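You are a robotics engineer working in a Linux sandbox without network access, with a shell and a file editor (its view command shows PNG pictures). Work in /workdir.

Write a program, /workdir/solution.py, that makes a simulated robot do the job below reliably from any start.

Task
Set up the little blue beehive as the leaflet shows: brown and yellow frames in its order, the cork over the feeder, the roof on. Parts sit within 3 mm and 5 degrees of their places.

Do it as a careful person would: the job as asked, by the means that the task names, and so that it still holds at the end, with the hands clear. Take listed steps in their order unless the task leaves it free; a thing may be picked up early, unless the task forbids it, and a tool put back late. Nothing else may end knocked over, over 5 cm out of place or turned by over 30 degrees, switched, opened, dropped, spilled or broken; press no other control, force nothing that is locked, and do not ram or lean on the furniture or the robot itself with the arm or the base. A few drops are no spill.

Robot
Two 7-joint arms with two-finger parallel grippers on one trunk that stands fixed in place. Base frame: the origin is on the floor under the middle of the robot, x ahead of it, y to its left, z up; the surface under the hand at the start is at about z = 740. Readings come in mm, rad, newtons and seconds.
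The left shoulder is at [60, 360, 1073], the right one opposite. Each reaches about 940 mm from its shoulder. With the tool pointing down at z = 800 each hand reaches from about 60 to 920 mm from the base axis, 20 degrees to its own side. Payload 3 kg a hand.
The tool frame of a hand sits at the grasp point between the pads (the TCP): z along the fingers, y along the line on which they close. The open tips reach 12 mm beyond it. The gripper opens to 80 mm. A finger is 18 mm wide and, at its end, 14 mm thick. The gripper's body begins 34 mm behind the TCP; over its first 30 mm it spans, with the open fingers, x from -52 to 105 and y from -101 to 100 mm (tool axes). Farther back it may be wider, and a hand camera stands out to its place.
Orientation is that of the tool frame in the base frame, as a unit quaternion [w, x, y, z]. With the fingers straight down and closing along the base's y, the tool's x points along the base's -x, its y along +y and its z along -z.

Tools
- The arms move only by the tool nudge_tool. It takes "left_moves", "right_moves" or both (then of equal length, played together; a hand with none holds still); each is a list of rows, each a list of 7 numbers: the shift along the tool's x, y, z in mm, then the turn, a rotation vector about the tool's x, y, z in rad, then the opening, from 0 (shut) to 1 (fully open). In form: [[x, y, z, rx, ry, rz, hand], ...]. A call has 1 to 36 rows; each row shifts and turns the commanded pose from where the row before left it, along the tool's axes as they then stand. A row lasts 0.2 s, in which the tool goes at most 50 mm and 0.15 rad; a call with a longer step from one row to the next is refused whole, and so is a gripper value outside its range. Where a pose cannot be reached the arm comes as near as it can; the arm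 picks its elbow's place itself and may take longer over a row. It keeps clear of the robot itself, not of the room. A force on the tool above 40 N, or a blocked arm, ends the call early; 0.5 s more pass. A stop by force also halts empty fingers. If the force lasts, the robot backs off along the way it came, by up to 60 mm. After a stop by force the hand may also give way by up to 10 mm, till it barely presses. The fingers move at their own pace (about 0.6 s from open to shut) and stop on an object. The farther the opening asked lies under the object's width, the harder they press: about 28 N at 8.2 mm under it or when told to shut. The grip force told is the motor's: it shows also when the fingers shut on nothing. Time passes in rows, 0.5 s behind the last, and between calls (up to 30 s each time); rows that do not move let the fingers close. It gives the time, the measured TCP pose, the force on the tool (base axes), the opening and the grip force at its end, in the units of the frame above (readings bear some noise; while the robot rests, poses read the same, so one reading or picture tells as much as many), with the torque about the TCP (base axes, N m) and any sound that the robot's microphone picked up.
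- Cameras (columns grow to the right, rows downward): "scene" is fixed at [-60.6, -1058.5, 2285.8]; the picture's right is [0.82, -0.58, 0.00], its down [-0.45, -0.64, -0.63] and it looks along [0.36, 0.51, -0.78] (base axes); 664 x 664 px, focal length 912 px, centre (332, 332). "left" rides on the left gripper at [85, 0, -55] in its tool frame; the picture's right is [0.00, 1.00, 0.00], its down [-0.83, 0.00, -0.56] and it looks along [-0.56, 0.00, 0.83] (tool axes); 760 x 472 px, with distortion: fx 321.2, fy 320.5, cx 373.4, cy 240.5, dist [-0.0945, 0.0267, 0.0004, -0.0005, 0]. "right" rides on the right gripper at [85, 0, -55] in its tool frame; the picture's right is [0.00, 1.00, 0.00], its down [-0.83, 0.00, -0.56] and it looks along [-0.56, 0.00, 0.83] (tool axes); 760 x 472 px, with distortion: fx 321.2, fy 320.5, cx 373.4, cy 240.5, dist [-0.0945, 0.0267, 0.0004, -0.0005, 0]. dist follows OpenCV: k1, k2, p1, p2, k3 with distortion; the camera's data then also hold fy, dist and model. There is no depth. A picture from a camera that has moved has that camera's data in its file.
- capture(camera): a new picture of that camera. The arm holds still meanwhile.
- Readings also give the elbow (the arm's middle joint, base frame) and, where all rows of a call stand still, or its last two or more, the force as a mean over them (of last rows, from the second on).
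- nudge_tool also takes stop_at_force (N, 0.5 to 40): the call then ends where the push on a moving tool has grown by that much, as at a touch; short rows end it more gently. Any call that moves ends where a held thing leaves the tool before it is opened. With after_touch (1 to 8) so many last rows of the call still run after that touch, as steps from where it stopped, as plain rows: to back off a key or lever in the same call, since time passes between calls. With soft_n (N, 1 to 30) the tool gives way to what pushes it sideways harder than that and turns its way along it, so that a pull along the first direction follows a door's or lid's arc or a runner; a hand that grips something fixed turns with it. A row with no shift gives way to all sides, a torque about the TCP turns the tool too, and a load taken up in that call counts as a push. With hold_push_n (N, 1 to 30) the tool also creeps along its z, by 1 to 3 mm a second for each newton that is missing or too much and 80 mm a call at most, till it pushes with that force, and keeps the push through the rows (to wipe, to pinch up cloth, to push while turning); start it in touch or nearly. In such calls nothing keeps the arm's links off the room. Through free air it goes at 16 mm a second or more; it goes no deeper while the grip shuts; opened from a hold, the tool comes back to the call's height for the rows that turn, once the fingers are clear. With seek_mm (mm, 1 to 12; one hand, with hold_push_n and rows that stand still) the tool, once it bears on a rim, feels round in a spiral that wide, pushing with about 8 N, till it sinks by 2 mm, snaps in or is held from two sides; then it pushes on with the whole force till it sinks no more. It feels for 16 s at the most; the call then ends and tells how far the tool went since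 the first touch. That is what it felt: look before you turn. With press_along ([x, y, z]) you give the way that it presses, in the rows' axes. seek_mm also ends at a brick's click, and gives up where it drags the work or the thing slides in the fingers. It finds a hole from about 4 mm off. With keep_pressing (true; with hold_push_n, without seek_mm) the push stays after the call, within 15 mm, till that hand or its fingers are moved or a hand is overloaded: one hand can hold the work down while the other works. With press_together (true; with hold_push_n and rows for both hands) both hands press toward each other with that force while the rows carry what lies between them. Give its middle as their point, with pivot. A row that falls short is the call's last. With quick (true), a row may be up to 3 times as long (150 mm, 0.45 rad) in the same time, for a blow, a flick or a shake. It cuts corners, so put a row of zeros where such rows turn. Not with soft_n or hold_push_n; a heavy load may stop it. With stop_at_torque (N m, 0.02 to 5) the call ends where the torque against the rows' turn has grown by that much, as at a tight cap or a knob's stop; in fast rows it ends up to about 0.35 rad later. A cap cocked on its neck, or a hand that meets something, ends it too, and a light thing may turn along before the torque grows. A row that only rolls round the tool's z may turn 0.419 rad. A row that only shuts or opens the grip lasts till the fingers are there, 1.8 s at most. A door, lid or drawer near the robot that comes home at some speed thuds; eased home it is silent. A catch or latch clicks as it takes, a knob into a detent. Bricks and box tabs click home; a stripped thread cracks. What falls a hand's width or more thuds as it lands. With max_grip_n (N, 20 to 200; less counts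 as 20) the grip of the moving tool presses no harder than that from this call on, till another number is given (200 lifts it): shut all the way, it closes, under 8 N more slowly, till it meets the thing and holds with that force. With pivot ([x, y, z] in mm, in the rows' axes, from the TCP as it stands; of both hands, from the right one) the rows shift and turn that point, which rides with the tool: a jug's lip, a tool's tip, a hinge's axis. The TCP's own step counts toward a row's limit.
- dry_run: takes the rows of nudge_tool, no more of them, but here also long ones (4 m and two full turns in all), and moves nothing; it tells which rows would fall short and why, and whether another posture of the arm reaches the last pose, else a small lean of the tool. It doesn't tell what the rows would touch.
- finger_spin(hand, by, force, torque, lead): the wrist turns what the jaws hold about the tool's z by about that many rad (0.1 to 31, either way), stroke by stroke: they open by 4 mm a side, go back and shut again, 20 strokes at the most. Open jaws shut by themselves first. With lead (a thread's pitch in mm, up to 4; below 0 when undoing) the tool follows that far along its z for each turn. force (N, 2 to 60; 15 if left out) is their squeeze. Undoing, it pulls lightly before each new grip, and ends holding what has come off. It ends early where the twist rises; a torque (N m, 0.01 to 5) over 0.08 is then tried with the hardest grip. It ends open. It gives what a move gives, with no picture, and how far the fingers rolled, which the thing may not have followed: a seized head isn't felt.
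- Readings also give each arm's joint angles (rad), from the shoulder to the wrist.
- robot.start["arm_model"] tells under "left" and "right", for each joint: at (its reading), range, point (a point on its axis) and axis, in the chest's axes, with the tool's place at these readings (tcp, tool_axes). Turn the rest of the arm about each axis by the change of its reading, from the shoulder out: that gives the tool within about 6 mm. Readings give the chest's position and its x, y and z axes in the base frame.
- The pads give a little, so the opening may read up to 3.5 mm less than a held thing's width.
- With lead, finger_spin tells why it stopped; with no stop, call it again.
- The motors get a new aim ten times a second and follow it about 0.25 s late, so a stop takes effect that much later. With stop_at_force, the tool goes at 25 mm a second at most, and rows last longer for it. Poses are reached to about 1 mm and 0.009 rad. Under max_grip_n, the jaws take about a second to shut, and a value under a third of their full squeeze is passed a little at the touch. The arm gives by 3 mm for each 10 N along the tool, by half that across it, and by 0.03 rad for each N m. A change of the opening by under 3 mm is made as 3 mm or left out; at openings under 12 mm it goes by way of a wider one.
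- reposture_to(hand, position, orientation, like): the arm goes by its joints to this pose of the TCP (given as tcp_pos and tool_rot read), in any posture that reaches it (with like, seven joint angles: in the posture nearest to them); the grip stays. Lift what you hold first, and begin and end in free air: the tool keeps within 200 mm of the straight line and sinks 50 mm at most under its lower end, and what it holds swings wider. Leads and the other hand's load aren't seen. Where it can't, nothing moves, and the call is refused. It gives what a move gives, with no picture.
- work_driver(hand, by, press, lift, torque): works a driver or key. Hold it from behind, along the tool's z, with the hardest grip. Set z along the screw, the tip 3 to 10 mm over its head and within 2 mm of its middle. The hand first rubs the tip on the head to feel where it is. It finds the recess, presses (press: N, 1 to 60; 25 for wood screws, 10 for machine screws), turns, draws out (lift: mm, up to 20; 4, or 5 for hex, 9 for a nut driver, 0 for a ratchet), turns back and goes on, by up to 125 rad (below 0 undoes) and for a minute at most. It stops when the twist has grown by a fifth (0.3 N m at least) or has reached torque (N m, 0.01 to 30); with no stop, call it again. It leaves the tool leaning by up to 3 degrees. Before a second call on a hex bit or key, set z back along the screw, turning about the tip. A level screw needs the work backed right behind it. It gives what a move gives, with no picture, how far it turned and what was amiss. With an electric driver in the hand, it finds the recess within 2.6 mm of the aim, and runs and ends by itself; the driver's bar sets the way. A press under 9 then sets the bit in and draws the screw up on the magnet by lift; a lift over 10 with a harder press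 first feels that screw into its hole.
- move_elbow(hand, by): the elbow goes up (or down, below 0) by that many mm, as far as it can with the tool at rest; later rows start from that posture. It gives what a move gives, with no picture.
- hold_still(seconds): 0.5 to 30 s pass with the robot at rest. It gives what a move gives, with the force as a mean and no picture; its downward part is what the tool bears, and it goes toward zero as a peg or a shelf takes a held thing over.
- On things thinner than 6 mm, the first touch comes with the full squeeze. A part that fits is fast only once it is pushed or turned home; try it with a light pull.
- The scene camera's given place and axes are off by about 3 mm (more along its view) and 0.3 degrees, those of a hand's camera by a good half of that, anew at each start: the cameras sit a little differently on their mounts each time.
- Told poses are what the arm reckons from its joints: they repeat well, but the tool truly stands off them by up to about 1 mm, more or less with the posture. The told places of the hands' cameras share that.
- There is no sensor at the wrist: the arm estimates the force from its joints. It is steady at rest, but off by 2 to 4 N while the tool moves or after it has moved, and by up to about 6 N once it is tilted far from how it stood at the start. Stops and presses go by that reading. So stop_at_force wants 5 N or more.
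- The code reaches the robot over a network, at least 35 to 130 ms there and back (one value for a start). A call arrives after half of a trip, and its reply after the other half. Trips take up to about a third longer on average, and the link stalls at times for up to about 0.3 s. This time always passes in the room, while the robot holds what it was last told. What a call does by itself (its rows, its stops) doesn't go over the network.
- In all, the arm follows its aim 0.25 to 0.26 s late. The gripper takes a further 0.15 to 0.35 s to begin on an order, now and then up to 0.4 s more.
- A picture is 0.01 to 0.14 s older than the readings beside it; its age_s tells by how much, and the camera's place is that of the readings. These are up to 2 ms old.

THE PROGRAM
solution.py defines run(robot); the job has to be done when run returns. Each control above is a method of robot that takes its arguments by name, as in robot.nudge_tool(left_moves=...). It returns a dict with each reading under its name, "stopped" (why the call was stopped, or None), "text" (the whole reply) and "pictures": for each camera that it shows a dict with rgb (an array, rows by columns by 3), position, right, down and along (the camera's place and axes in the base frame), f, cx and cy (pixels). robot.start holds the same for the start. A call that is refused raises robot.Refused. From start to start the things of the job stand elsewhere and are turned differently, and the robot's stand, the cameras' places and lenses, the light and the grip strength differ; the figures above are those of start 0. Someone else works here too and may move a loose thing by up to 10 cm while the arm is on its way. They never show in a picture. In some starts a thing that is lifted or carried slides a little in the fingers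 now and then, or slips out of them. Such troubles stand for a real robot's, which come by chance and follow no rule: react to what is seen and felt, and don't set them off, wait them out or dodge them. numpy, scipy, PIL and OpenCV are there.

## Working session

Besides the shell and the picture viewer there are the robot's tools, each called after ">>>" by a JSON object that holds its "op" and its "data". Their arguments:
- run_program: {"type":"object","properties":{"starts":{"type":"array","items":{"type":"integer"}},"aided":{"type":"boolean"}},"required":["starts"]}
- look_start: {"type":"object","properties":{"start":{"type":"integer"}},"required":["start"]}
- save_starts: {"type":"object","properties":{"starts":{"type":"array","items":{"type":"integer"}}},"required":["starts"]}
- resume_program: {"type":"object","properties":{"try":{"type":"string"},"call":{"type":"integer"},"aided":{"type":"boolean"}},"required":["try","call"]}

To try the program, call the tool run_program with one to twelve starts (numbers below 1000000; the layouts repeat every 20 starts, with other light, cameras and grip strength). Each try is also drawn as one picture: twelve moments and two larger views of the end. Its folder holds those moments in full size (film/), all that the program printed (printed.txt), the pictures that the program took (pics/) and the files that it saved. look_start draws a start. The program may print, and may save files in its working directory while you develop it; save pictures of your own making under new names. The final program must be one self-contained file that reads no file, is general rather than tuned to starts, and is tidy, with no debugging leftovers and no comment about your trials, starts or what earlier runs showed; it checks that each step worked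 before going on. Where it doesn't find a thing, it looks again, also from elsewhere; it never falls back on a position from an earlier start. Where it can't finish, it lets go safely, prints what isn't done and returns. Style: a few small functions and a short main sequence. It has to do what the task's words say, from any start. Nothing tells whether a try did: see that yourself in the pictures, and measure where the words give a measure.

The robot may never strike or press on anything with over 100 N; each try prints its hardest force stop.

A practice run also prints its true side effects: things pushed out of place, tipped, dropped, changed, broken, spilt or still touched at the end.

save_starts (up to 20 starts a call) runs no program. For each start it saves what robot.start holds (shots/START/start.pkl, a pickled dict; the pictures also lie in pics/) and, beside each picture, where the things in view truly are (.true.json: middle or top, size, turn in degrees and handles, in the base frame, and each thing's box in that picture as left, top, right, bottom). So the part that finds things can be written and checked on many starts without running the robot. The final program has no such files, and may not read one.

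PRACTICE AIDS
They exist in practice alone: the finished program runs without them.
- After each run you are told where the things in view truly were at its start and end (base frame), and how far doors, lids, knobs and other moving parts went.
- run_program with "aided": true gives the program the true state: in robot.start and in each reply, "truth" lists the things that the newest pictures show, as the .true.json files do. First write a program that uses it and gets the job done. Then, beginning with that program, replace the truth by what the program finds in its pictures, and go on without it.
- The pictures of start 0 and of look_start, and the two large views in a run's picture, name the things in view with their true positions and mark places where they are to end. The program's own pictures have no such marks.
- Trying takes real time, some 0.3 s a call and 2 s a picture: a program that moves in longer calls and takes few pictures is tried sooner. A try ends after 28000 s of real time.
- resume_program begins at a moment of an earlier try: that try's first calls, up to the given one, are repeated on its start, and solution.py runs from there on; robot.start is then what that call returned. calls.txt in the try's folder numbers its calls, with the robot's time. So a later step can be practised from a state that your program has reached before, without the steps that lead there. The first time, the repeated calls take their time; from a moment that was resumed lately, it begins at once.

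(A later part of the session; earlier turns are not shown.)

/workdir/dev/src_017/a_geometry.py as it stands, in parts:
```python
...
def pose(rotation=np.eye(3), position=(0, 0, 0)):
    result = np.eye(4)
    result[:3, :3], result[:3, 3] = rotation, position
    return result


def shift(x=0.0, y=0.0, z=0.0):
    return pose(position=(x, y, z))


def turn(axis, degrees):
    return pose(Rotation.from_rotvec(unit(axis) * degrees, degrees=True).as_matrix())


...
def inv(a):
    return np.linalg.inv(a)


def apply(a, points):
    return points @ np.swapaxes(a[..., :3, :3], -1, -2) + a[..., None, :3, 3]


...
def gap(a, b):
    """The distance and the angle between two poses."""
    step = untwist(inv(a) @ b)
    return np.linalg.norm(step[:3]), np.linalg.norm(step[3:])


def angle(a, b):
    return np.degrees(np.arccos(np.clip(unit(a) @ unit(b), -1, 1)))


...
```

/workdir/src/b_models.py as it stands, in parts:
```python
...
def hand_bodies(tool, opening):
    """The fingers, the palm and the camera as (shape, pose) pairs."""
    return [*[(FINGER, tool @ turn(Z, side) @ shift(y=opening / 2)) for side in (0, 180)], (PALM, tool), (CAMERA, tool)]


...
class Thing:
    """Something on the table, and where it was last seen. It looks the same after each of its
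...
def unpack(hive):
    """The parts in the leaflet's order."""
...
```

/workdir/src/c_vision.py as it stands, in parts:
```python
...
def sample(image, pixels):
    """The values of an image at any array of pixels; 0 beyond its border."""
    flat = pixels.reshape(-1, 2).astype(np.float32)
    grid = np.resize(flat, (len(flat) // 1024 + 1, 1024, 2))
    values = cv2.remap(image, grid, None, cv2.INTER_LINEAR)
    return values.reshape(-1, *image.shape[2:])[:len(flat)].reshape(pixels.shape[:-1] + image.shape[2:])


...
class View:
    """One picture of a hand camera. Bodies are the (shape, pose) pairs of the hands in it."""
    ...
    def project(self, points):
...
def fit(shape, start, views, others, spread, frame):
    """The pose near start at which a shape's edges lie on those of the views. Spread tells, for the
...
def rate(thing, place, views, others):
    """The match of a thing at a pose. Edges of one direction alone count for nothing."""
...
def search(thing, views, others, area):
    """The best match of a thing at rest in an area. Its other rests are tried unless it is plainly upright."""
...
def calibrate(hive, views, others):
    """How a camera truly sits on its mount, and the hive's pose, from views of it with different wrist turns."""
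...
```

View /tmp/a.jpg

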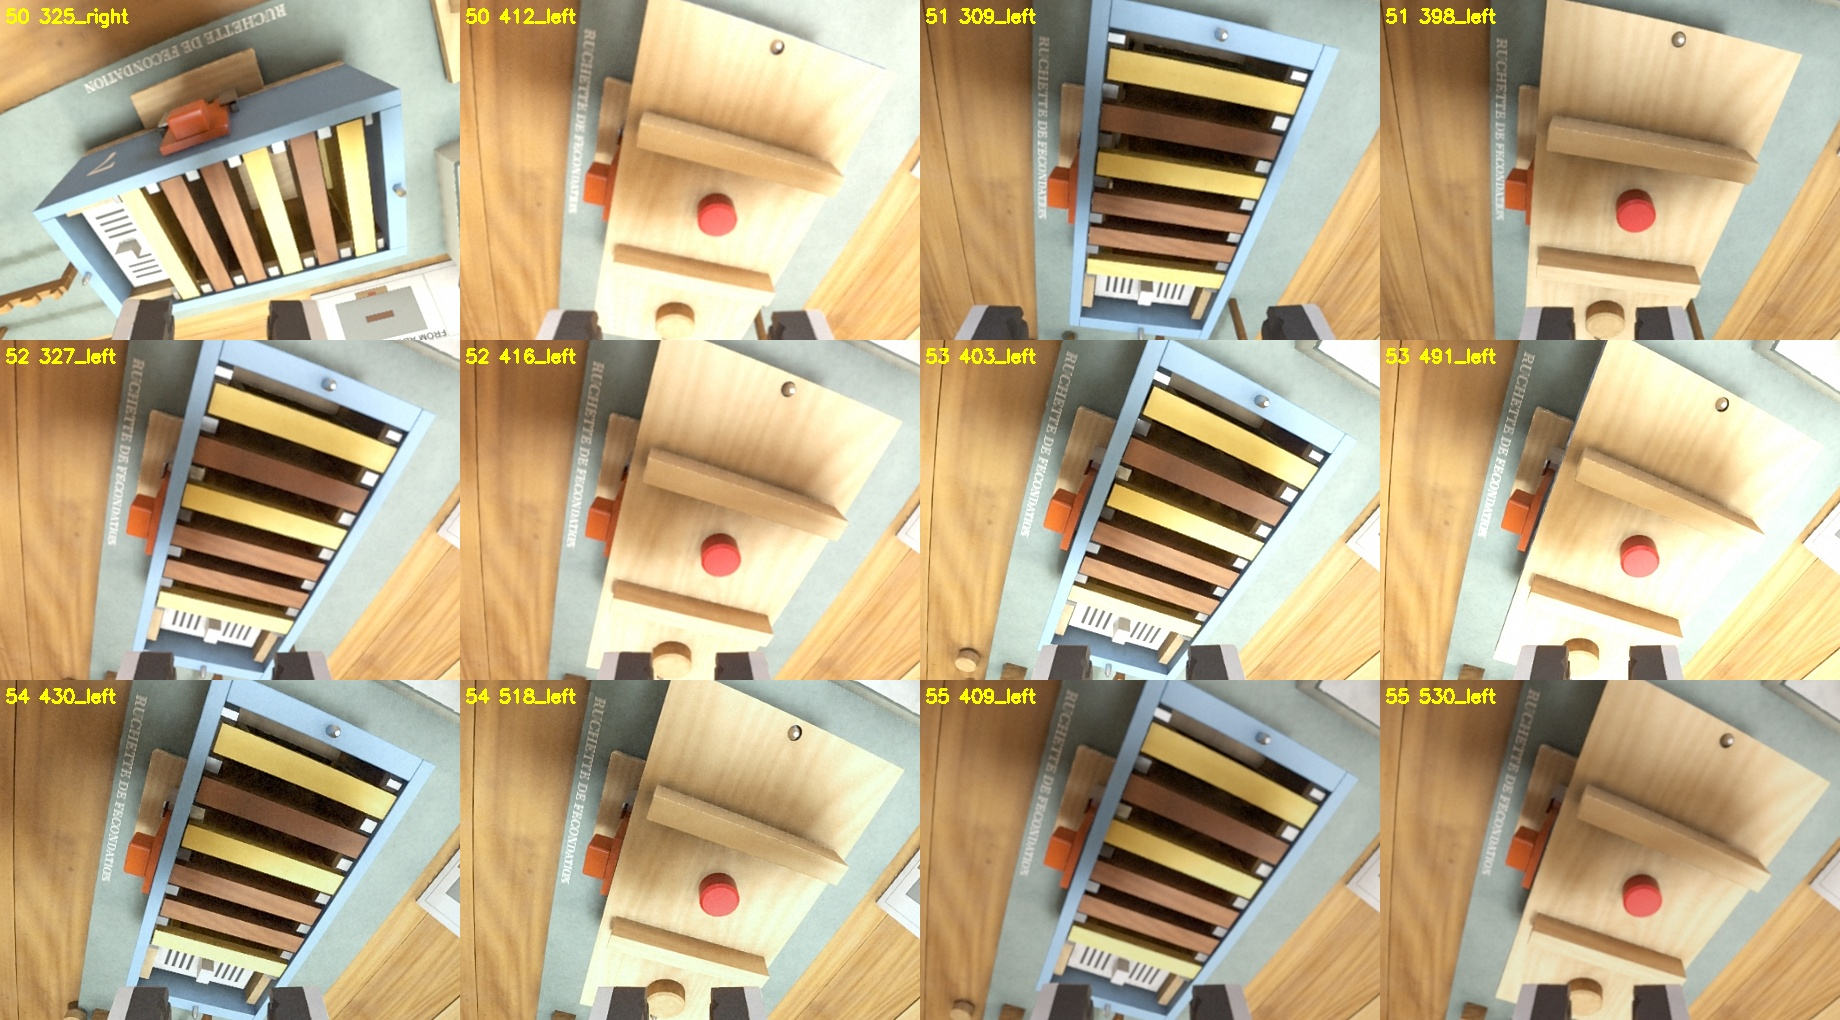

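View /tmp/b.jpg

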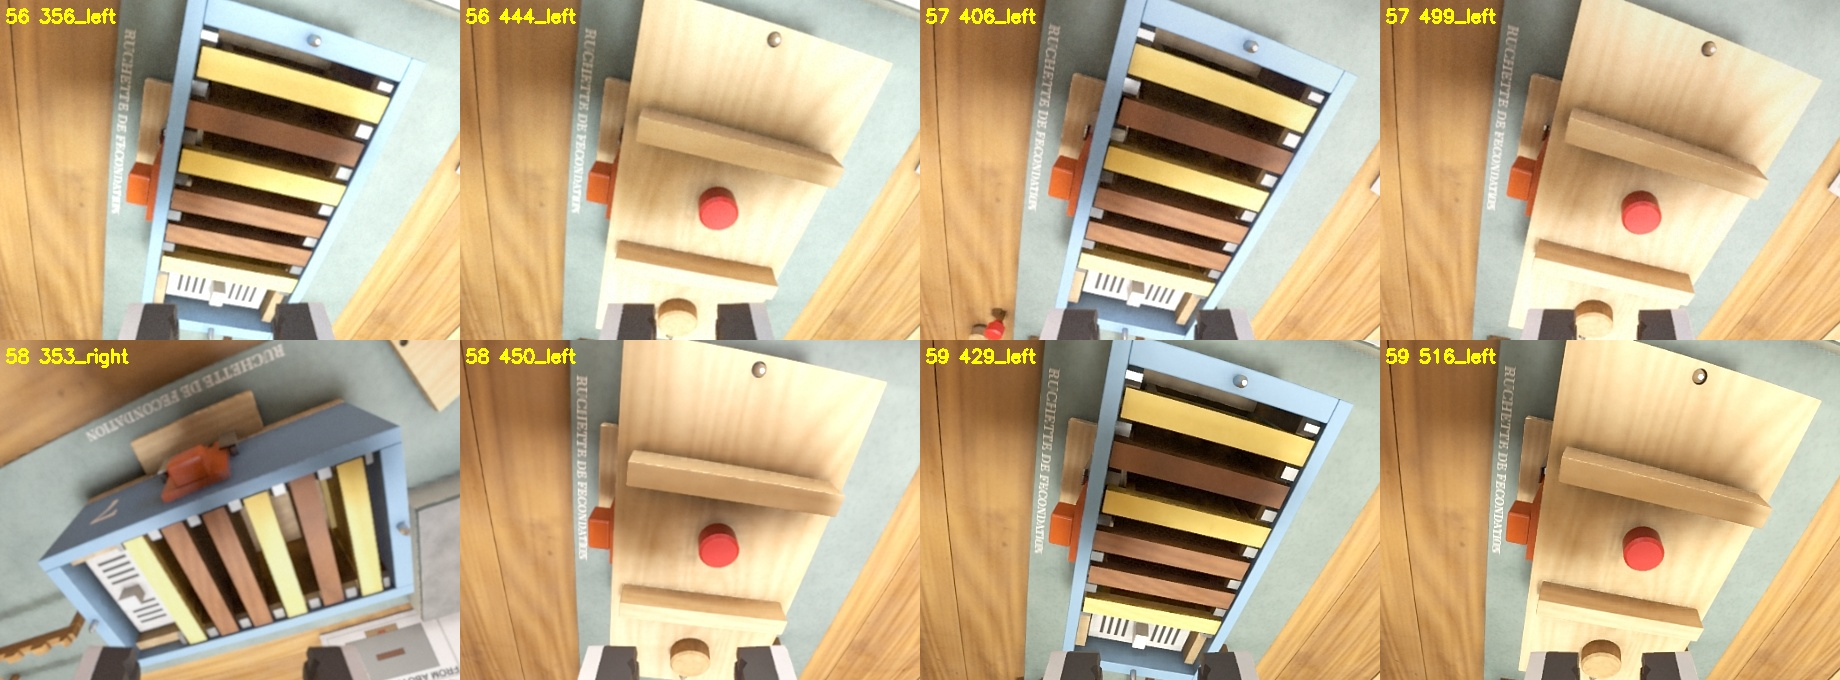

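```bash
cd /workdir; ls dev | tr '\n' ' '
```

```text
base.py build.sh dd.py debug.py det.py det2.py dims.py drops.py dview.py endchk.py exp.py inject.py inner.py inner2.py inner3.py lg lib.py meas.py mkhand.py mont.py picks_019.json plan.py prof.py prof2.py puts.py resume.py roofs_019.json solution_clean_1.py src_011 src_015 src_016b src_017 st.py sub.py t.py t1.py t10.py t11.py t12.py t13.py t14.py t2.py t20.py t21.py t22.py t23.py t24.py t25.py t26.py t3.py t4.py t5.py t6.py t7.py t8.py t9.py tdrag.py tdrop.py tgap.py thand.py tile.py tlay.py tmoved.py tplan.py trest.py truth.py vpng.py 
```

```bash
cd /workdir/dev && export OMP_NUM_THREADS=1 && cat > measure.py <<'EOF'
"clean builds: offsets of the inner parts from their seats, fitted in the last pictures that show them"
import sys,json,glob,re,cv2,numpy as np
sys.path.insert(0,'/workdir'); import solution as S
batch=sys.argv[1]; picks=json.load(open(f'picks_{batch}.json')); ROOFS=json.load(open(f'roofs_{batch}.json'))
def load(f):
    d=json.load(open(f[:-4]+'.json')); d['rgb']=cv2.imread(f)[:,:,::-1].copy(); return d
def view(f):
    v=S.View(load(f))
    mount=S.pose(np.c_[[0,1,0],[-.83,0,-.56],[-.56,0,.83]]/np.linalg.norm([.83,.56]),S.LENS); mount[:3,0]=[0,1,0]
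    tool=v.told@S.inv(mount); v.bodies=[b for w in (20,50,80) for b in S.hand_bodies(tool,w)[:3]]
    return v
for n,p in picks.items():
    x,y,yaw=ROOFS[n]; out=[]
    d=f'/workdir/runs/{batch}_start{n}'
    files=[f for f in sorted(glob.glob(d+'/pics/*.png')) if re.search(r'/\d+_(left|right)\.png$',f) and not f.split('/')[-1].startswith('000')]
    mounts={}
    for side,fs in (('right',files[4:7]),('left',files[7:10])):
        assert all(side in f for f in fs),(n,fs)
        vs=[view(f) for f in fs]
        for v in vs: v.bodies=v.bodies[-3:]
        mounts[side],_=S.calibrate(S.shift(x,y,S.MAT)@S.turn(S.Z,yaw),vs,[])
    for key,idx in (('opened',range(0,9)),('crowned',range(9,12))):
        hive=S.Thing('hive',S.HIVE,S.ANY); hive.place=S.shift(x,y,S.MAT)@S.turn(S.Z,yaw); parts=S.unpack(hive)
        def seat():
            for q in parts: q.place=q.base.place@q.seat
        seat(); present=parts[:9] if key=='opened' else parts[:12]
        fs=p[key][-2:] if key=='opened' else p[key][-4:]
        if key=='crowned' and n=='55': fs=p[key][-2:]
        vs=[view(f) for f in fs]
        for v,f in zip(vs,fs): v.camera=v.told@mounts['left' if 'left' in f else 'right']
        for _ in range(2):
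            hive.place=S.fit(S.HIVE,hive.place,vs,[(q.shape,q.place) for q in present],S.ON_THE_MAT,hive.place); seat()
        for i in idx:
            q=parts[i]; others=[(S.HIVE,hive.place)]+[(o.shape,o.place) for o in present if o is not q]
            if i==0: continue
            pl=S.fit(q.shape,q.place,vs,others,q.play*.6,q.place@S.shift(*q.shape.middle)); m=S.rate(q,pl,vs,others)
            e=S.inv(q.place)@pl; top=q.shape.bounds[-1]*S.Z; off=S.apply(e,top)[0]-top
            ang=S.angle(e[:3,2],S.Z) if q.round else S.gap(S.HERE,e)[1]
            out.append(f"{q.name.split()[0][:2]}{'L' if i==1 else ''} {np.linalg.norm(off):.1f}/{ang:.1f}({m.quality:.2f})")
    print(n,' '.join(out),flush=True)
EOF
timeout 550 python3 measure.py 019
```

```text
50 feL 1.5/0.4(0.49) br 1.2/0.7(0.46) br 1.5/0.7(0.55) br 1.3/0.9(0.45) ye 1.4/2.0(0.42) ye 1.3/1.6(0.58) ye 0.7/0.5(0.51) en 0.6/1.3(0.45) cr 2.0/0.4(0.52) co 1.8/1.6(0.47) qu 1.8/1.7(0.54)
51 feL 2.3/0.4(0.74) br 1.2/0.6(0.45) br 1.0/0.5(0.48) br 0.9/2.3(0.49) ye 1.1/0.5(0.59) ye 1.3/0.6(0.50) ye 1.2/1.3(0.53) en 1.3/1.0(0.41) cr 1.5/0.1(0.63) co 1.3/1.7(0.60) qu 0.9/1.2(0.61)
52 feL 2.5/0.4(0.71) br 1.0/0.6(0.53) br 1.2/0.6(0.49) br 1.1/0.6(0.55) ye 1.2/0.5(0.39) ye 1.0/0.6(0.47) ye 1.3/1.3(0.34) en 1.2/0.9(0.47) cr 2.5/0.2(0.51) co 2.2/1.5(0.54) qu 1.4/0.6(0.53)
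53 feL 0.7/0.7(0.71) br 2.9/1.6(0.59) br 4.0/2.4(0.48) br 3.0/2.4(0.50) ye 3.3/0.4(0.73) ye 3.5/1.0(0.57) ye 2.7/0.9(0.42) en 1.6/3.2(0.44) cr 0.6/0.3(0.54) co 1.0/1.8(0.55) qu 0.7/1.9(0.65)
54 feL 2.6/0.9(0.74) br 1.0/1.6(0.46) br 1.1/0.6(0.57) br 0.7/0.7(0.58) ye 0.9/0.5(0.50) ye 0.5/0.5(0.50) ye 0.6/1.0(0.59) en 0.4/1.1(0.47) cr 1.4/0.2(0.58) co 0.9/1.5(0.58) qu 1.1/1.3(0.57)
55 feL 1.9/0.3(0.70) br 1.4/2.2(0.38) br 1.6/0.8(0.47) br 1.3/0.4(0.51) ye 0.5/0.5(0.58) ye 1.1/0.7(0.44) ye 0.5/0.7(0.51) en 1.4/1.6(0.39) cr 1.2/0.2(0.64) co 1.4/2.4(0.57) qu 0.7/1.0(0.65)
56 feL 1.8/1.2(0.69) br 1.4/0.3(0.45) br 1.1/0.5(0.51) br 1.2/1.2(0.47) ye 1.2/0.7(0.55) ye 1.5/0.4(0.48) ye 3.4/0.3(0.32) en 0.5/0.6(0.48) cr 2.7/0.1(0.59) co 2.9/2.6(0.51) qu 2.1/1.3(0.60)
57 feL 1.6/0.2(0.72) br 0.9/0.9(0.43) br 1.0/0.6(0.47) br 1.2/0.5(0.50) ye 0.5/0.6(0.43) ye 0.6/0.9(0.48) ye 0.3/0.8(0.53) en 1.2/1.1(0.47) cr 2.8/0.1(0.62) co 2.7/1.8(0.58) qu 2.6/1.0(0.61)
58 feL 1.1/0.7(0.69) br 0.7/0.3(0.48) br 0.8/0.6(0.39) br 1.8/1.0(0.39) ye 2.0/2.6(0.43) ye 1.8/1.4(0.26) ye 0.9/0.4(0.40) en 1.1/1.1(0.34) cr 1.6/0.3(0.63) co 1.0/1.6(0.57) qu 1.5/1.1(0.60)
59 feL 1.2/0.2(0.75) br 0.3/0.2(0.47) br 1.2/0.5(0.56) br 0.8/0.5(0.57) ye 1.2/0.6(0.63) ye 1.1/0.8(0.56) ye 1.4/0.8(0.17) en 0.3/0.5(0.52) cr 0.6/0.4(0.57) co 1.1/1.9(0.53) qu 1.2/0.8(0.54)
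```

```bash
cd /workdir/dev && export OMP_NUM_THREADS=1 && cat > measure2.py <<'EOF'
"as measure.py, from more viewpoints, by axis; the hive is fitted while it is still open"
import sys,json,glob,re,cv2,numpy as np
sys.path.insert(0,'/workdir'); import solution as S
batch=sys.argv[1]; picks=json.load(open(f'picks_{batch}.json')); ROOFS=json.load(open(f'roofs_{batch}.json'))
def load(f):
    d=json.load(open(f[:-4]+'.json')); d['rgb']=cv2.imread(f)[:,:,::-1].copy(); return d
def view(f):
    v=S.View(load(f))
    mount=S.pose(np.c_[[0,1,0],[-.83,0,-.56],[-.56,0,.83]]/np.linalg.norm([.83,.56]),S.LENS); mount[:3,0]=[0,1,0]
    tool=v.told@S.inv(mount); v.bodies=[b for w in (20,50,80) for b in S.hand_bodies(tool,w)[:3]]
    return v
def apart(fs,count):
    kept=[]
    for f in fs[::-1]:
        p=np.array(json.load(open(f[:-4]+'.json'))['position'])
        if all(np.linalg.norm(p-q)>40 for _,q in kept): kept.append((f,p))
    return [f for f,_ in kept[:count]]
for n,p in picks.items():
    if len(sys.argv)>2 and n not in sys.argv[2:]: continue
    x,y,yaw=ROOFS[n]
    d=f'/workdir/runs/{batch}_start{n}'
    files=[f for f in sorted(glob.glob(d+'/pics/*.png')) if re.search(r'/\d+_(left|right)\.png$',f) and not f.split('/')[-1].startswith('000')]
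    mounts={}
    for side,fs in (('right',files[4:7]),('left',files[7:10])):
        vs=[view(f) for f in fs]
        for v in vs: v.bodies=v.bodies[-3:]
        mounts[side],_=S.calibrate(S.shift(x,y,S.MAT)@S.turn(S.Z,yaw),vs,[])
    hive=S.Thing('hive',S.HIVE,S.ANY); hive.place=S.shift(x,y,S.MAT)@S.turn(S.Z,yaw); parts=S.unpack(hive)
    def seat():
        for q in parts: q.place=q.base.place@q.seat
    for key,idx in (('opened',range(1,9)),('crowned',range(9,12))):
        seat(); present=parts[:9] if key=='opened' else parts[:12]; out=[]
        fs=apart(p[key],3 if key=='opened' else 4); vs=[view(f) for f in fs]
        for v,f in zip(vs,fs): v.camera=v.told@mounts['left' if 'left' in f else 'right']
        if key=='opened':
          for _ in range(2):
            hive.place=S.fit(S.HIVE,hive.place,vs,[(q.shape,q.place) for q in present],S.ON_THE_MAT*(1,1,.3,1,1,1),hive.place); seat()
          out.append('hive '+str((hive.place[:3,3]-(x,y,S.MAT)).round(1)))
        for i in idx:
            q=parts[i]; others=[(S.HIVE,hive.place)]+[(o.shape,o.place) for o in present if o is not q]
            pl=S.fit(q.shape,q.place,vs,others,q.play*.6,q.place@S.shift(*q.shape.middle)); m=S.rate(q,pl,vs,others)
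            e=S.inv(q.place)@pl; top=q.shape.bounds[-1]*S.Z; off=S.apply(e,top)[0]-top
            ang=S.angle(e[:3,2],S.Z) if q.round else S.gap(S.HERE,e)[1]
            out.append(f"{q.name.split()[0][:2]}({off[0]:.1f},{off[1]:.1f},{off[2]:.1f};{ang:.1f})")
        print(n,[f.split('/')[-1][:-4] for f in fs],' '.join(out),flush=True)
EOF
timeout 550 python3 measure2.py 019
```

```text
50 ['325_right', '323_right', '312_right'] hive [0.6 0.  0. ] fe(-1.3,1.3,0.8;0.6) br(-0.9,0.3,0.2;0.5) br(-1.0,-0.7,0.8;0.8) br(-0.8,0.0,1.1;1.7) ye(-0.8,0.2,-0.2;1.3) ye(0.7,0.0,-0.9;1.5) ye(0.3,-0.4,-0.4;1.2) en(-0.2,0.1,-0.2;1.5)
50 ['412_left', '410_left', '401_right', '399_right'] cr(-0.3,-1.2,1.4;0.3) co(-0.4,-0.8,1.3;1.5) qu(-0.4,-1.0,1.2;1.6)
51 ['309_left', '307_left', '297_right'] hive [ 0.3 -0.9  0. ] fe(-0.9,1.3,0.8;0.3) br(-0.1,0.1,0.2;0.5) br(0.0,0.2,0.1;0.4) br(0.0,0.7,0.2;0.2) ye(0.7,-0.3,0.2;0.6) ye(1.2,-0.1,-0.5;0.6) ye(1.4,0.0,-0.3;1.0) en(-1.0,0.7,0.3;1.3)
51 ['398_left', '396_left', '386_right', '384_right'] cr(-0.4,0.3,1.1;0.0) co(-0.2,0.3,1.1;1.7) qu(-0.4,0.8,0.4;1.1)
52 ['327_left', '325_left', '315_left'] hive [-1.  -1.6  0.1] fe(-1.0,1.8,1.1;0.5) br(-0.9,0.2,0.4;0.5) br(-1.0,0.4,0.4;0.8) br(-0.2,0.5,-0.3;0.6) ye(0.3,-0.6,0.2;0.9) ye(-0.3,0.7,0.6;0.8) ye(0.2,-0.2,-0.7;1.2) en(-0.2,1.0,-0.1;1.3)
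52 ['416_left', '414_left', '404_right', '402_right'] cr(-1.2,0.2,0.8;0.1) co(-0.0,-0.7,0.5;1.7) qu(0.5,0.2,0.1;0.8)
53 ['403_left', '367_left', '357_left'] hive [-1.2  0.8 -0.3] fe(0.3,0.0,0.8;0.5) br(-0.7,0.4,0.6;1.6) br(-0.8,0.8,0.7;1.2) br(-0.6,0.5,0.4;0.7) ye(-0.2,0.1,0.8;0.8) ye(-0.3,0.3,0.7;0.8) ye(-0.1,0.8,-0.4;0.3) en(-1.7,-0.2,0.0;2.6)
53 ['491_left', '489_left', '481_left', '473_right'] cr(0.5,-0.3,1.2;0.1) co(0.5,-0.7,1.2;1.5) qu(0.3,0.3,0.9;0.8)
54 ['430_left', '428_left', '418_left'] hive [-0.8  0.8  0.1] fe(-1.7,1.6,1.0;1.0) br(-0.5,0.4,0.4;1.4) br(-0.9,0.1,0.5;0.7) br(0.1,0.4,0.1;0.6) ye(-0.2,0.0,0.7;0.7) ye(-0.8,-0.2,0.7;0.9) ye(0.3,-0.4,-0.4;1.0) en(-0.4,-0.1,-0.2;1.2)
54 ['518_left', '515_left', '506_right', '504_right'] cr(-0.1,0.5,0.9;0.3) co(-0.7,0.3,0.2;1.2) qu(-0.1,0.6,0.5;1.3)
55 ['409_left', '407_left', '363_left'] hive [-0.2  1.   0. ] fe(0.1,0.0,1.9;0.4) br(-0.6,0.6,1.1;1.0) br(-0.9,0.9,1.4;1.1) br(-0.8,1.1,0.5;0.5) ye(0.1,0.1,0.2;0.5) ye(-0.9,0.8,1.2;0.6) ye(0.6,0.5,0.1;0.5) en(-0.9,1.3,0.3;1.8)
55 ['530_left', '528_left', '486_left', '479_right'] cr(0.2,-0.2,1.0;0.3) co(1.5,-0.3,0.9;2.4) qu(-0.0,-0.0,0.6;1.2)
56 ['356_left', '353_left', '345_left'] hive [-0.7 -0.5 -0. ] fe(-1.1,0.8,1.1;0.6) br(-1.0,0.1,0.7;0.3) br(-0.5,0.5,0.7;0.5) br(-0.8,0.6,0.3;1.2) ye(1.1,-0.2,-0.0;0.8) ye(1.0,0.1,0.5;0.2) ye(-3.3,-0.5,-0.6;0.4) en(-0.2,-0.1,0.4;0.7)
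56 ['444_left', '441_left', '432_right', '430_right'] cr(-0.9,-0.1,1.2;0.2) co(-1.5,-0.7,1.2;2.8) qu(-0.8,0.5,0.6;1.4)
57 ['406_left', '404_left', '394_left'] hive [-1.6 -1.3  0.1] fe(0.4,1.2,1.1;0.2) br(-0.0,0.6,0.7;0.7) br(-0.6,-0.1,0.9;0.9) br(-0.9,0.7,0.2;0.7) ye(-0.5,-0.2,0.1;0.5) ye(-0.9,0.2,1.0;0.9) ye(0.1,-0.0,-0.3;0.9) en(-0.3,1.2,-0.1;1.2)
57 ['499_left', '496_left', '487_right', '485_right'] cr(-0.8,-0.5,0.9;0.2) co(-0.3,-0.1,1.0;1.8) qu(-1.0,0.8,0.8;1.1)
58 ['353_right', '351_right', '339_left'] hive [-0.  -0.   0.1] fe(-0.1,0.6,0.8;0.7) br(0.1,-0.2,-0.5;0.8) br(0.0,-0.5,-0.5;0.2) br(-0.4,0.5,0.5;1.8) ye(0.4,0.7,-0.3;1.4) ye(0.2,-0.4,-0.1;1.2) ye(0.5,0.6,-0.0;0.4) en(0.5,0.0,-0.8;1.0)
58 ['450_left', '448_left', '439_right', '436_right'] cr(-0.3,0.3,0.9;0.2) co(0.2,0.5,0.6;1.6) qu(-0.6,1.4,0.3;0.9)
59 ['429_left', '427_left', '419_left'] hive [ 0.6 -1.8 -0. ] fe(-0.6,-1.1,0.8;0.6) br(-0.1,0.0,0.1;0.2) br(-1.2,0.1,0.5;0.6) br(-0.5,0.2,0.3;0.5) ye(0.7,-1.0,0.2;0.6) ye(1.0,-0.5,-0.0;0.4) ye(1.1,-0.4,-0.6;0.6) en(-0.4,-0.0,0.1;0.4)
59 ['516_left', '514_left', '505_right', '503_right'] cr(1.0,-0.7,0.4;0.5) co(0.4,-0.8,0.5;1.6) qu(1.2,0.9,0.3;0.7)
```

```bash
cd /workdir; python3 - <<'EOF'
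import cv2,numpy as np,json,glob,re,sys
sys.path.insert(0,'/workdir'); import solution as S
# top-down rectification of the table behind the hive, where the leaflet lies
R=json.load(open('dev/roofs_019.json')); out=[]
for n,(x,y,yaw) in R.items():
    f=f'runs/019_start{n}/pics/000_scene.png'; d=json.load(open(f[:-4]+'.json')); d['rgb']=cv2.imread(f)
    v=S.View(d); g=np.stack(np.meshgrid(np.arange(x+380,x-80,-1.5),np.arange(y+260,y-260,-1.5),indexing='ij'),-1)
    P=np.concatenate([g,np.full(g.shape[:2]+(1,),752.)],-1)
    im=S.sample(d['rgb'],v.project(P)).copy(); cv2.putText(im,n,(5,22),0,.7,(0,0,255),2); out.append(im)
cv2.imwrite('/tmp/a.jpg',np.vstack([np.hstack(out[:5]),np.hstack(out[5:])]))
EOF
```

```text
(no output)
```

View /tmp/a.jpg

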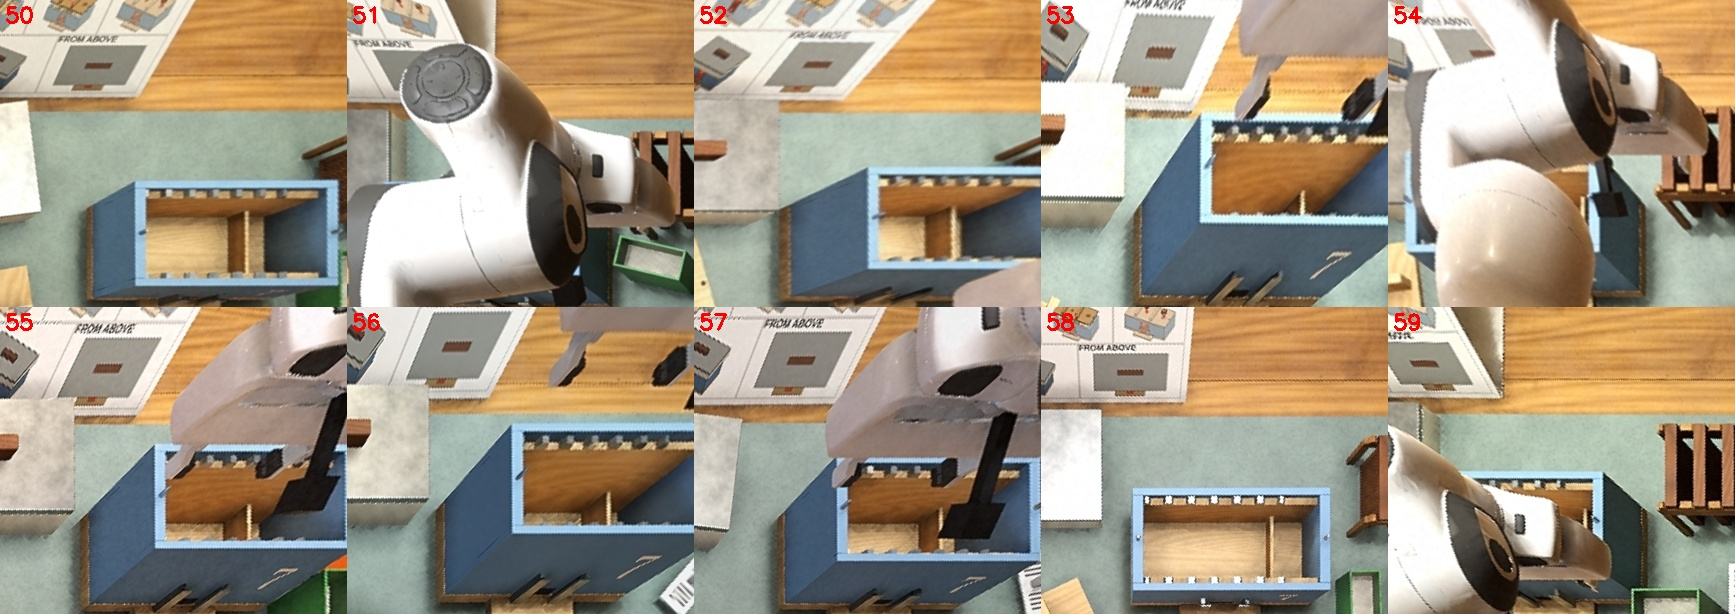

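```bash
cd /workdir && python3 - <<'EOF'
import cv2,numpy as np,json,glob,re,sys
sys.path.insert(0,'/workdir'); import solution as S
R=json.load(open('dev/roofs_019.json')); out=[]
for n,(x,y,yaw) in R.items():
    f=f'runs/019_start{n}/pics/000_scene.png'; d=json.load(open(f[:-4]+'.json')); d['rgb']=cv2.imread(f)
    v=S.View(d); c=v.project(np.array([[x+270.,y+110,860]]))[0].astype(int)
    im=cv2.getRectSubPix(d['rgb'],(150,150),(float(c[0]),float(c[1])))
    im=cv2.resize(im,None,fx=2.5,fy=2.5,interpolation=cv2.INTER_CUBIC); cv2.putText(im,n,(5,22),0,.7,(0,0,255),2); out.append(im)
cv2.imwrite('/tmp/a.jpg',np.vstack([np.hstack(out[:5]),np.hstack(out[5:])]))
# start 56, top-down at the height of the bars
x,y,_=R['56']; out=[]
for name in ('300_right','343_left','353_left','356_left'):
    f=f'runs/019_start56/pics/{name}.png'; d=json.load(open(f[:-4]+'.json')); d['rgb']=cv2.imread(f); v=S.View(d)
    g=np.stack(np.meshgrid(np.arange(x+80,x-80,-.33),np.arange(y+25,y-115,-.33),indexing='ij'),-1)
    im=S.sample(d['rgb'],v.project(np.concatenate([g,np.full(g.shape[:2]+(1,),752+116.3)],-1)))
    im=(255*(im/255)**.6).astype(np.uint8).copy(); cv2.putText(im,name,(5,22),0,.7,(0,0,255),2); out.append(im)
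cv2.imwrite('/tmp/b.jpg',np.hstack(out))
EOF
```

```text
(no output)
```

View /tmp/a.jpg

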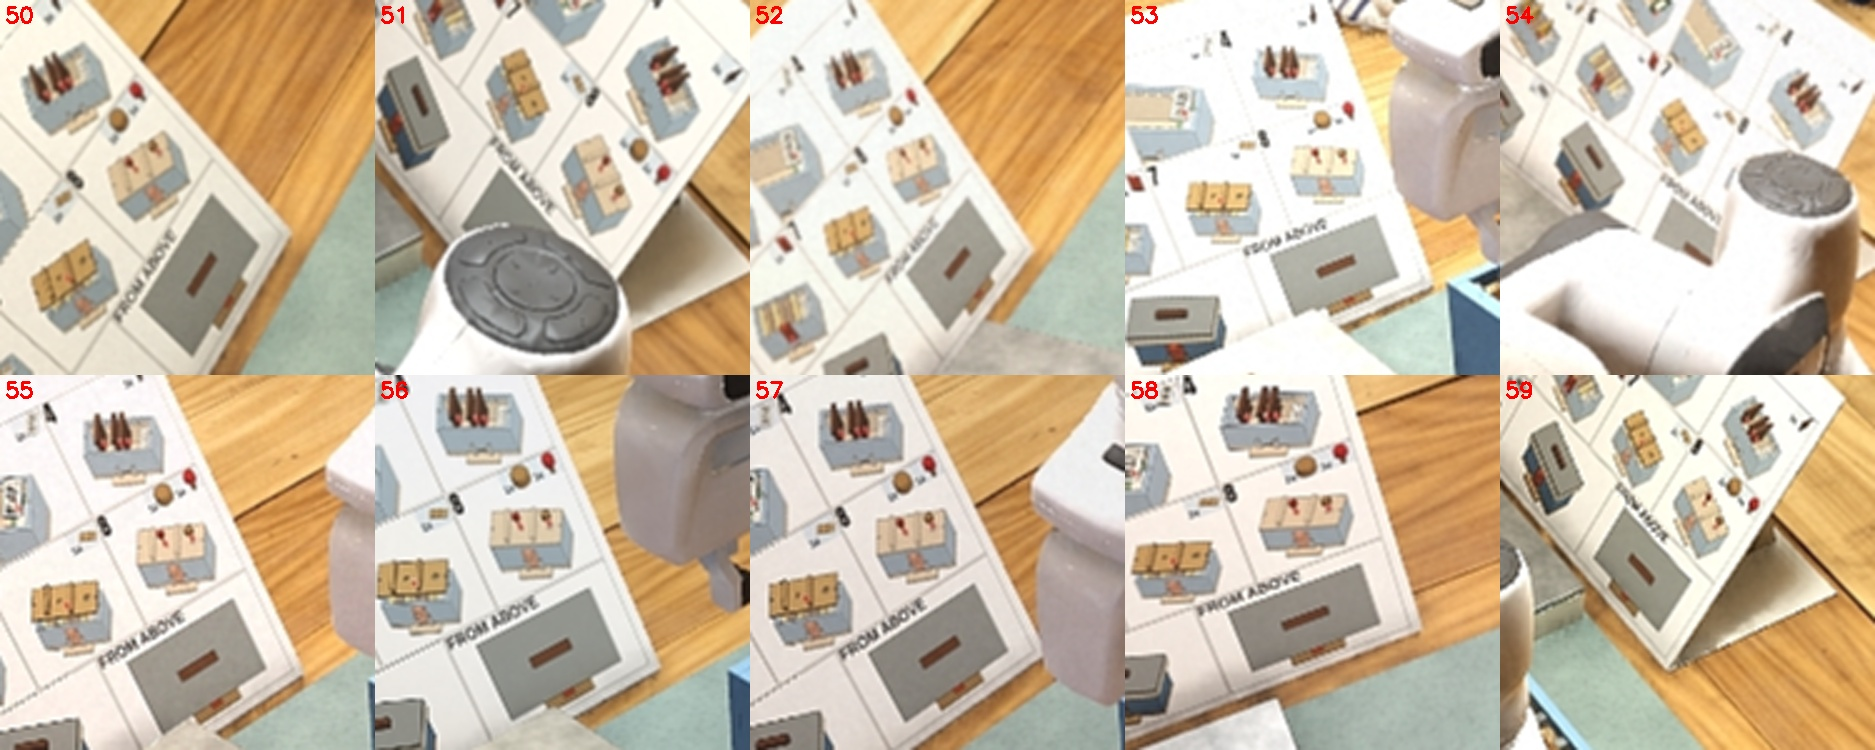

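View /tmp/b.jpg

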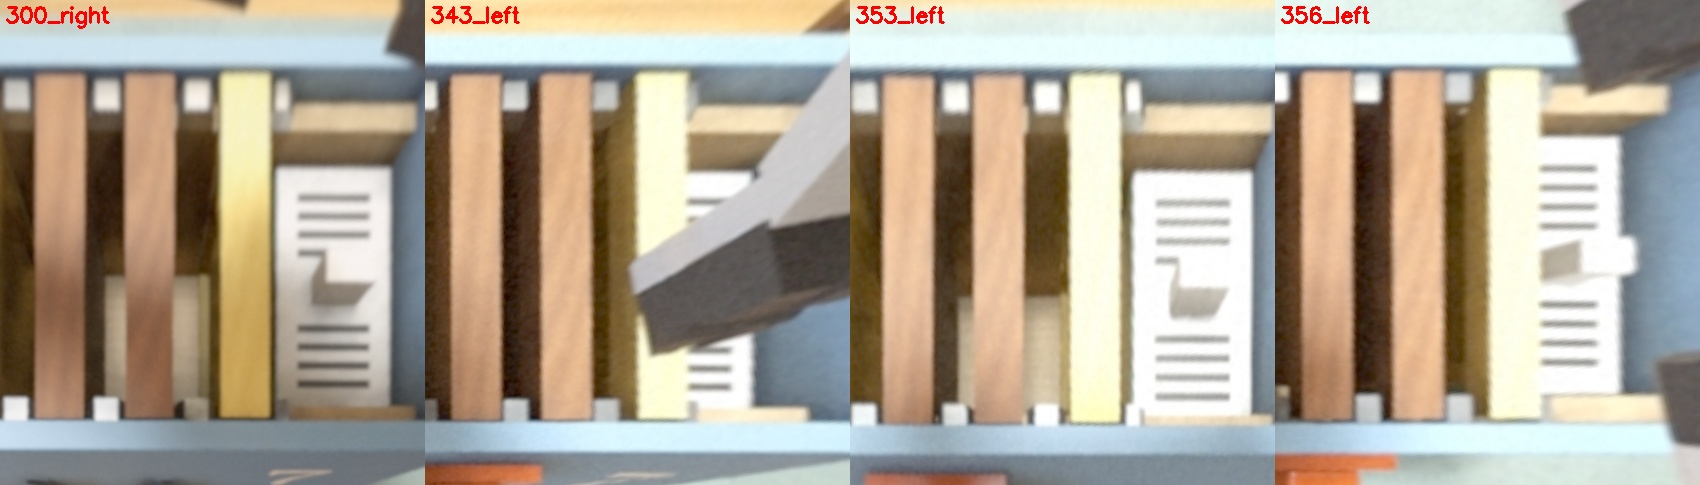

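```bash
cd /workdir && cat > dev/ends.py <<'EOF'
import cv2,numpy as np,glob,sys
out=[]
for d in sorted(glob.glob(f'/workdir/runs/{sys.argv[1]}_start*'),key=lambda s:int(s.split('start')[-1])):
    im=cv2.imread(sorted(glob.glob(d+'/film/*.png'))[-1]); h,w=im.shape[:2]
    im=cv2.resize(im,(380,int(380*h/w)),interpolation=cv2.INTER_AREA); cv2.putText(im,d.split('start')[-1],(5,22),0,.7,(0,0,255),2); out.append(im)
k=(len(out)+1)//2 if len(out)<=10 else 4
out+=[np.zeros_like(out[0])]*(-len(out)%k)
cv2.imwrite('/tmp/a.jpg',np.vstack([np.hstack(out[i:i+k]) for i in range(0,len(out),k)]))
EOF
python3 dev/ends.py 019; cmp solution.py runs/019_start59/solution.py && echo same
```

```text
same
```

View /tmp/a.jpg

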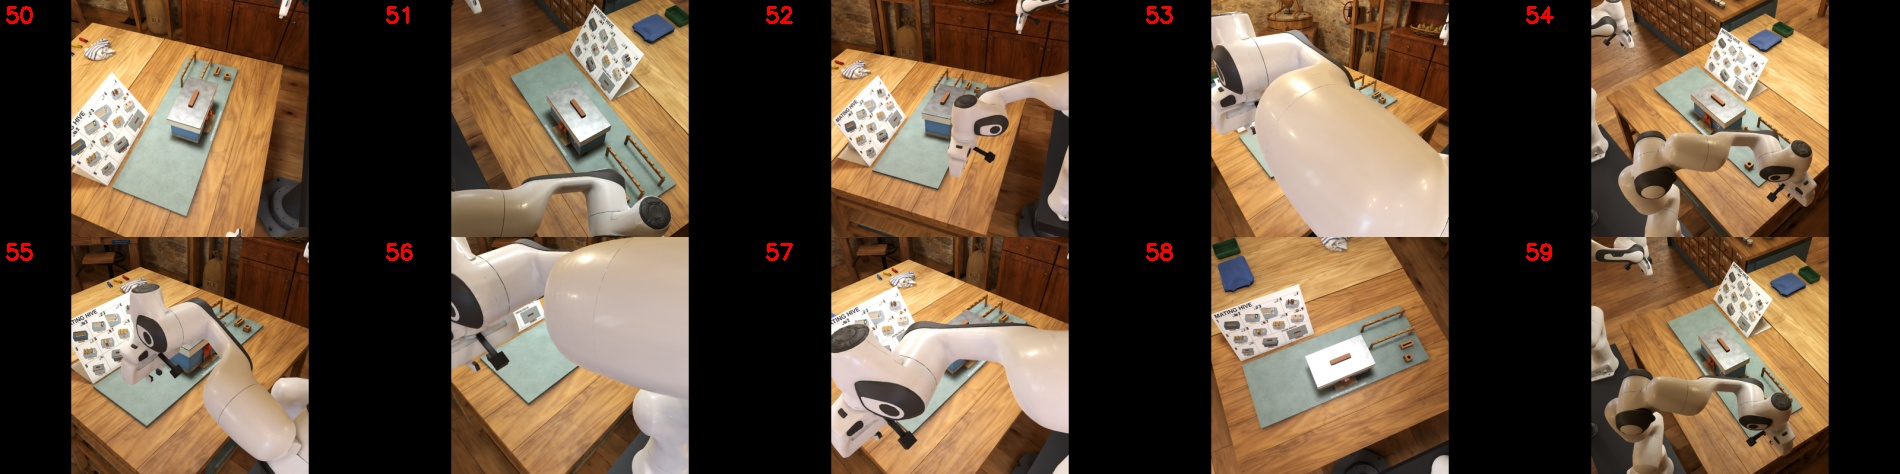

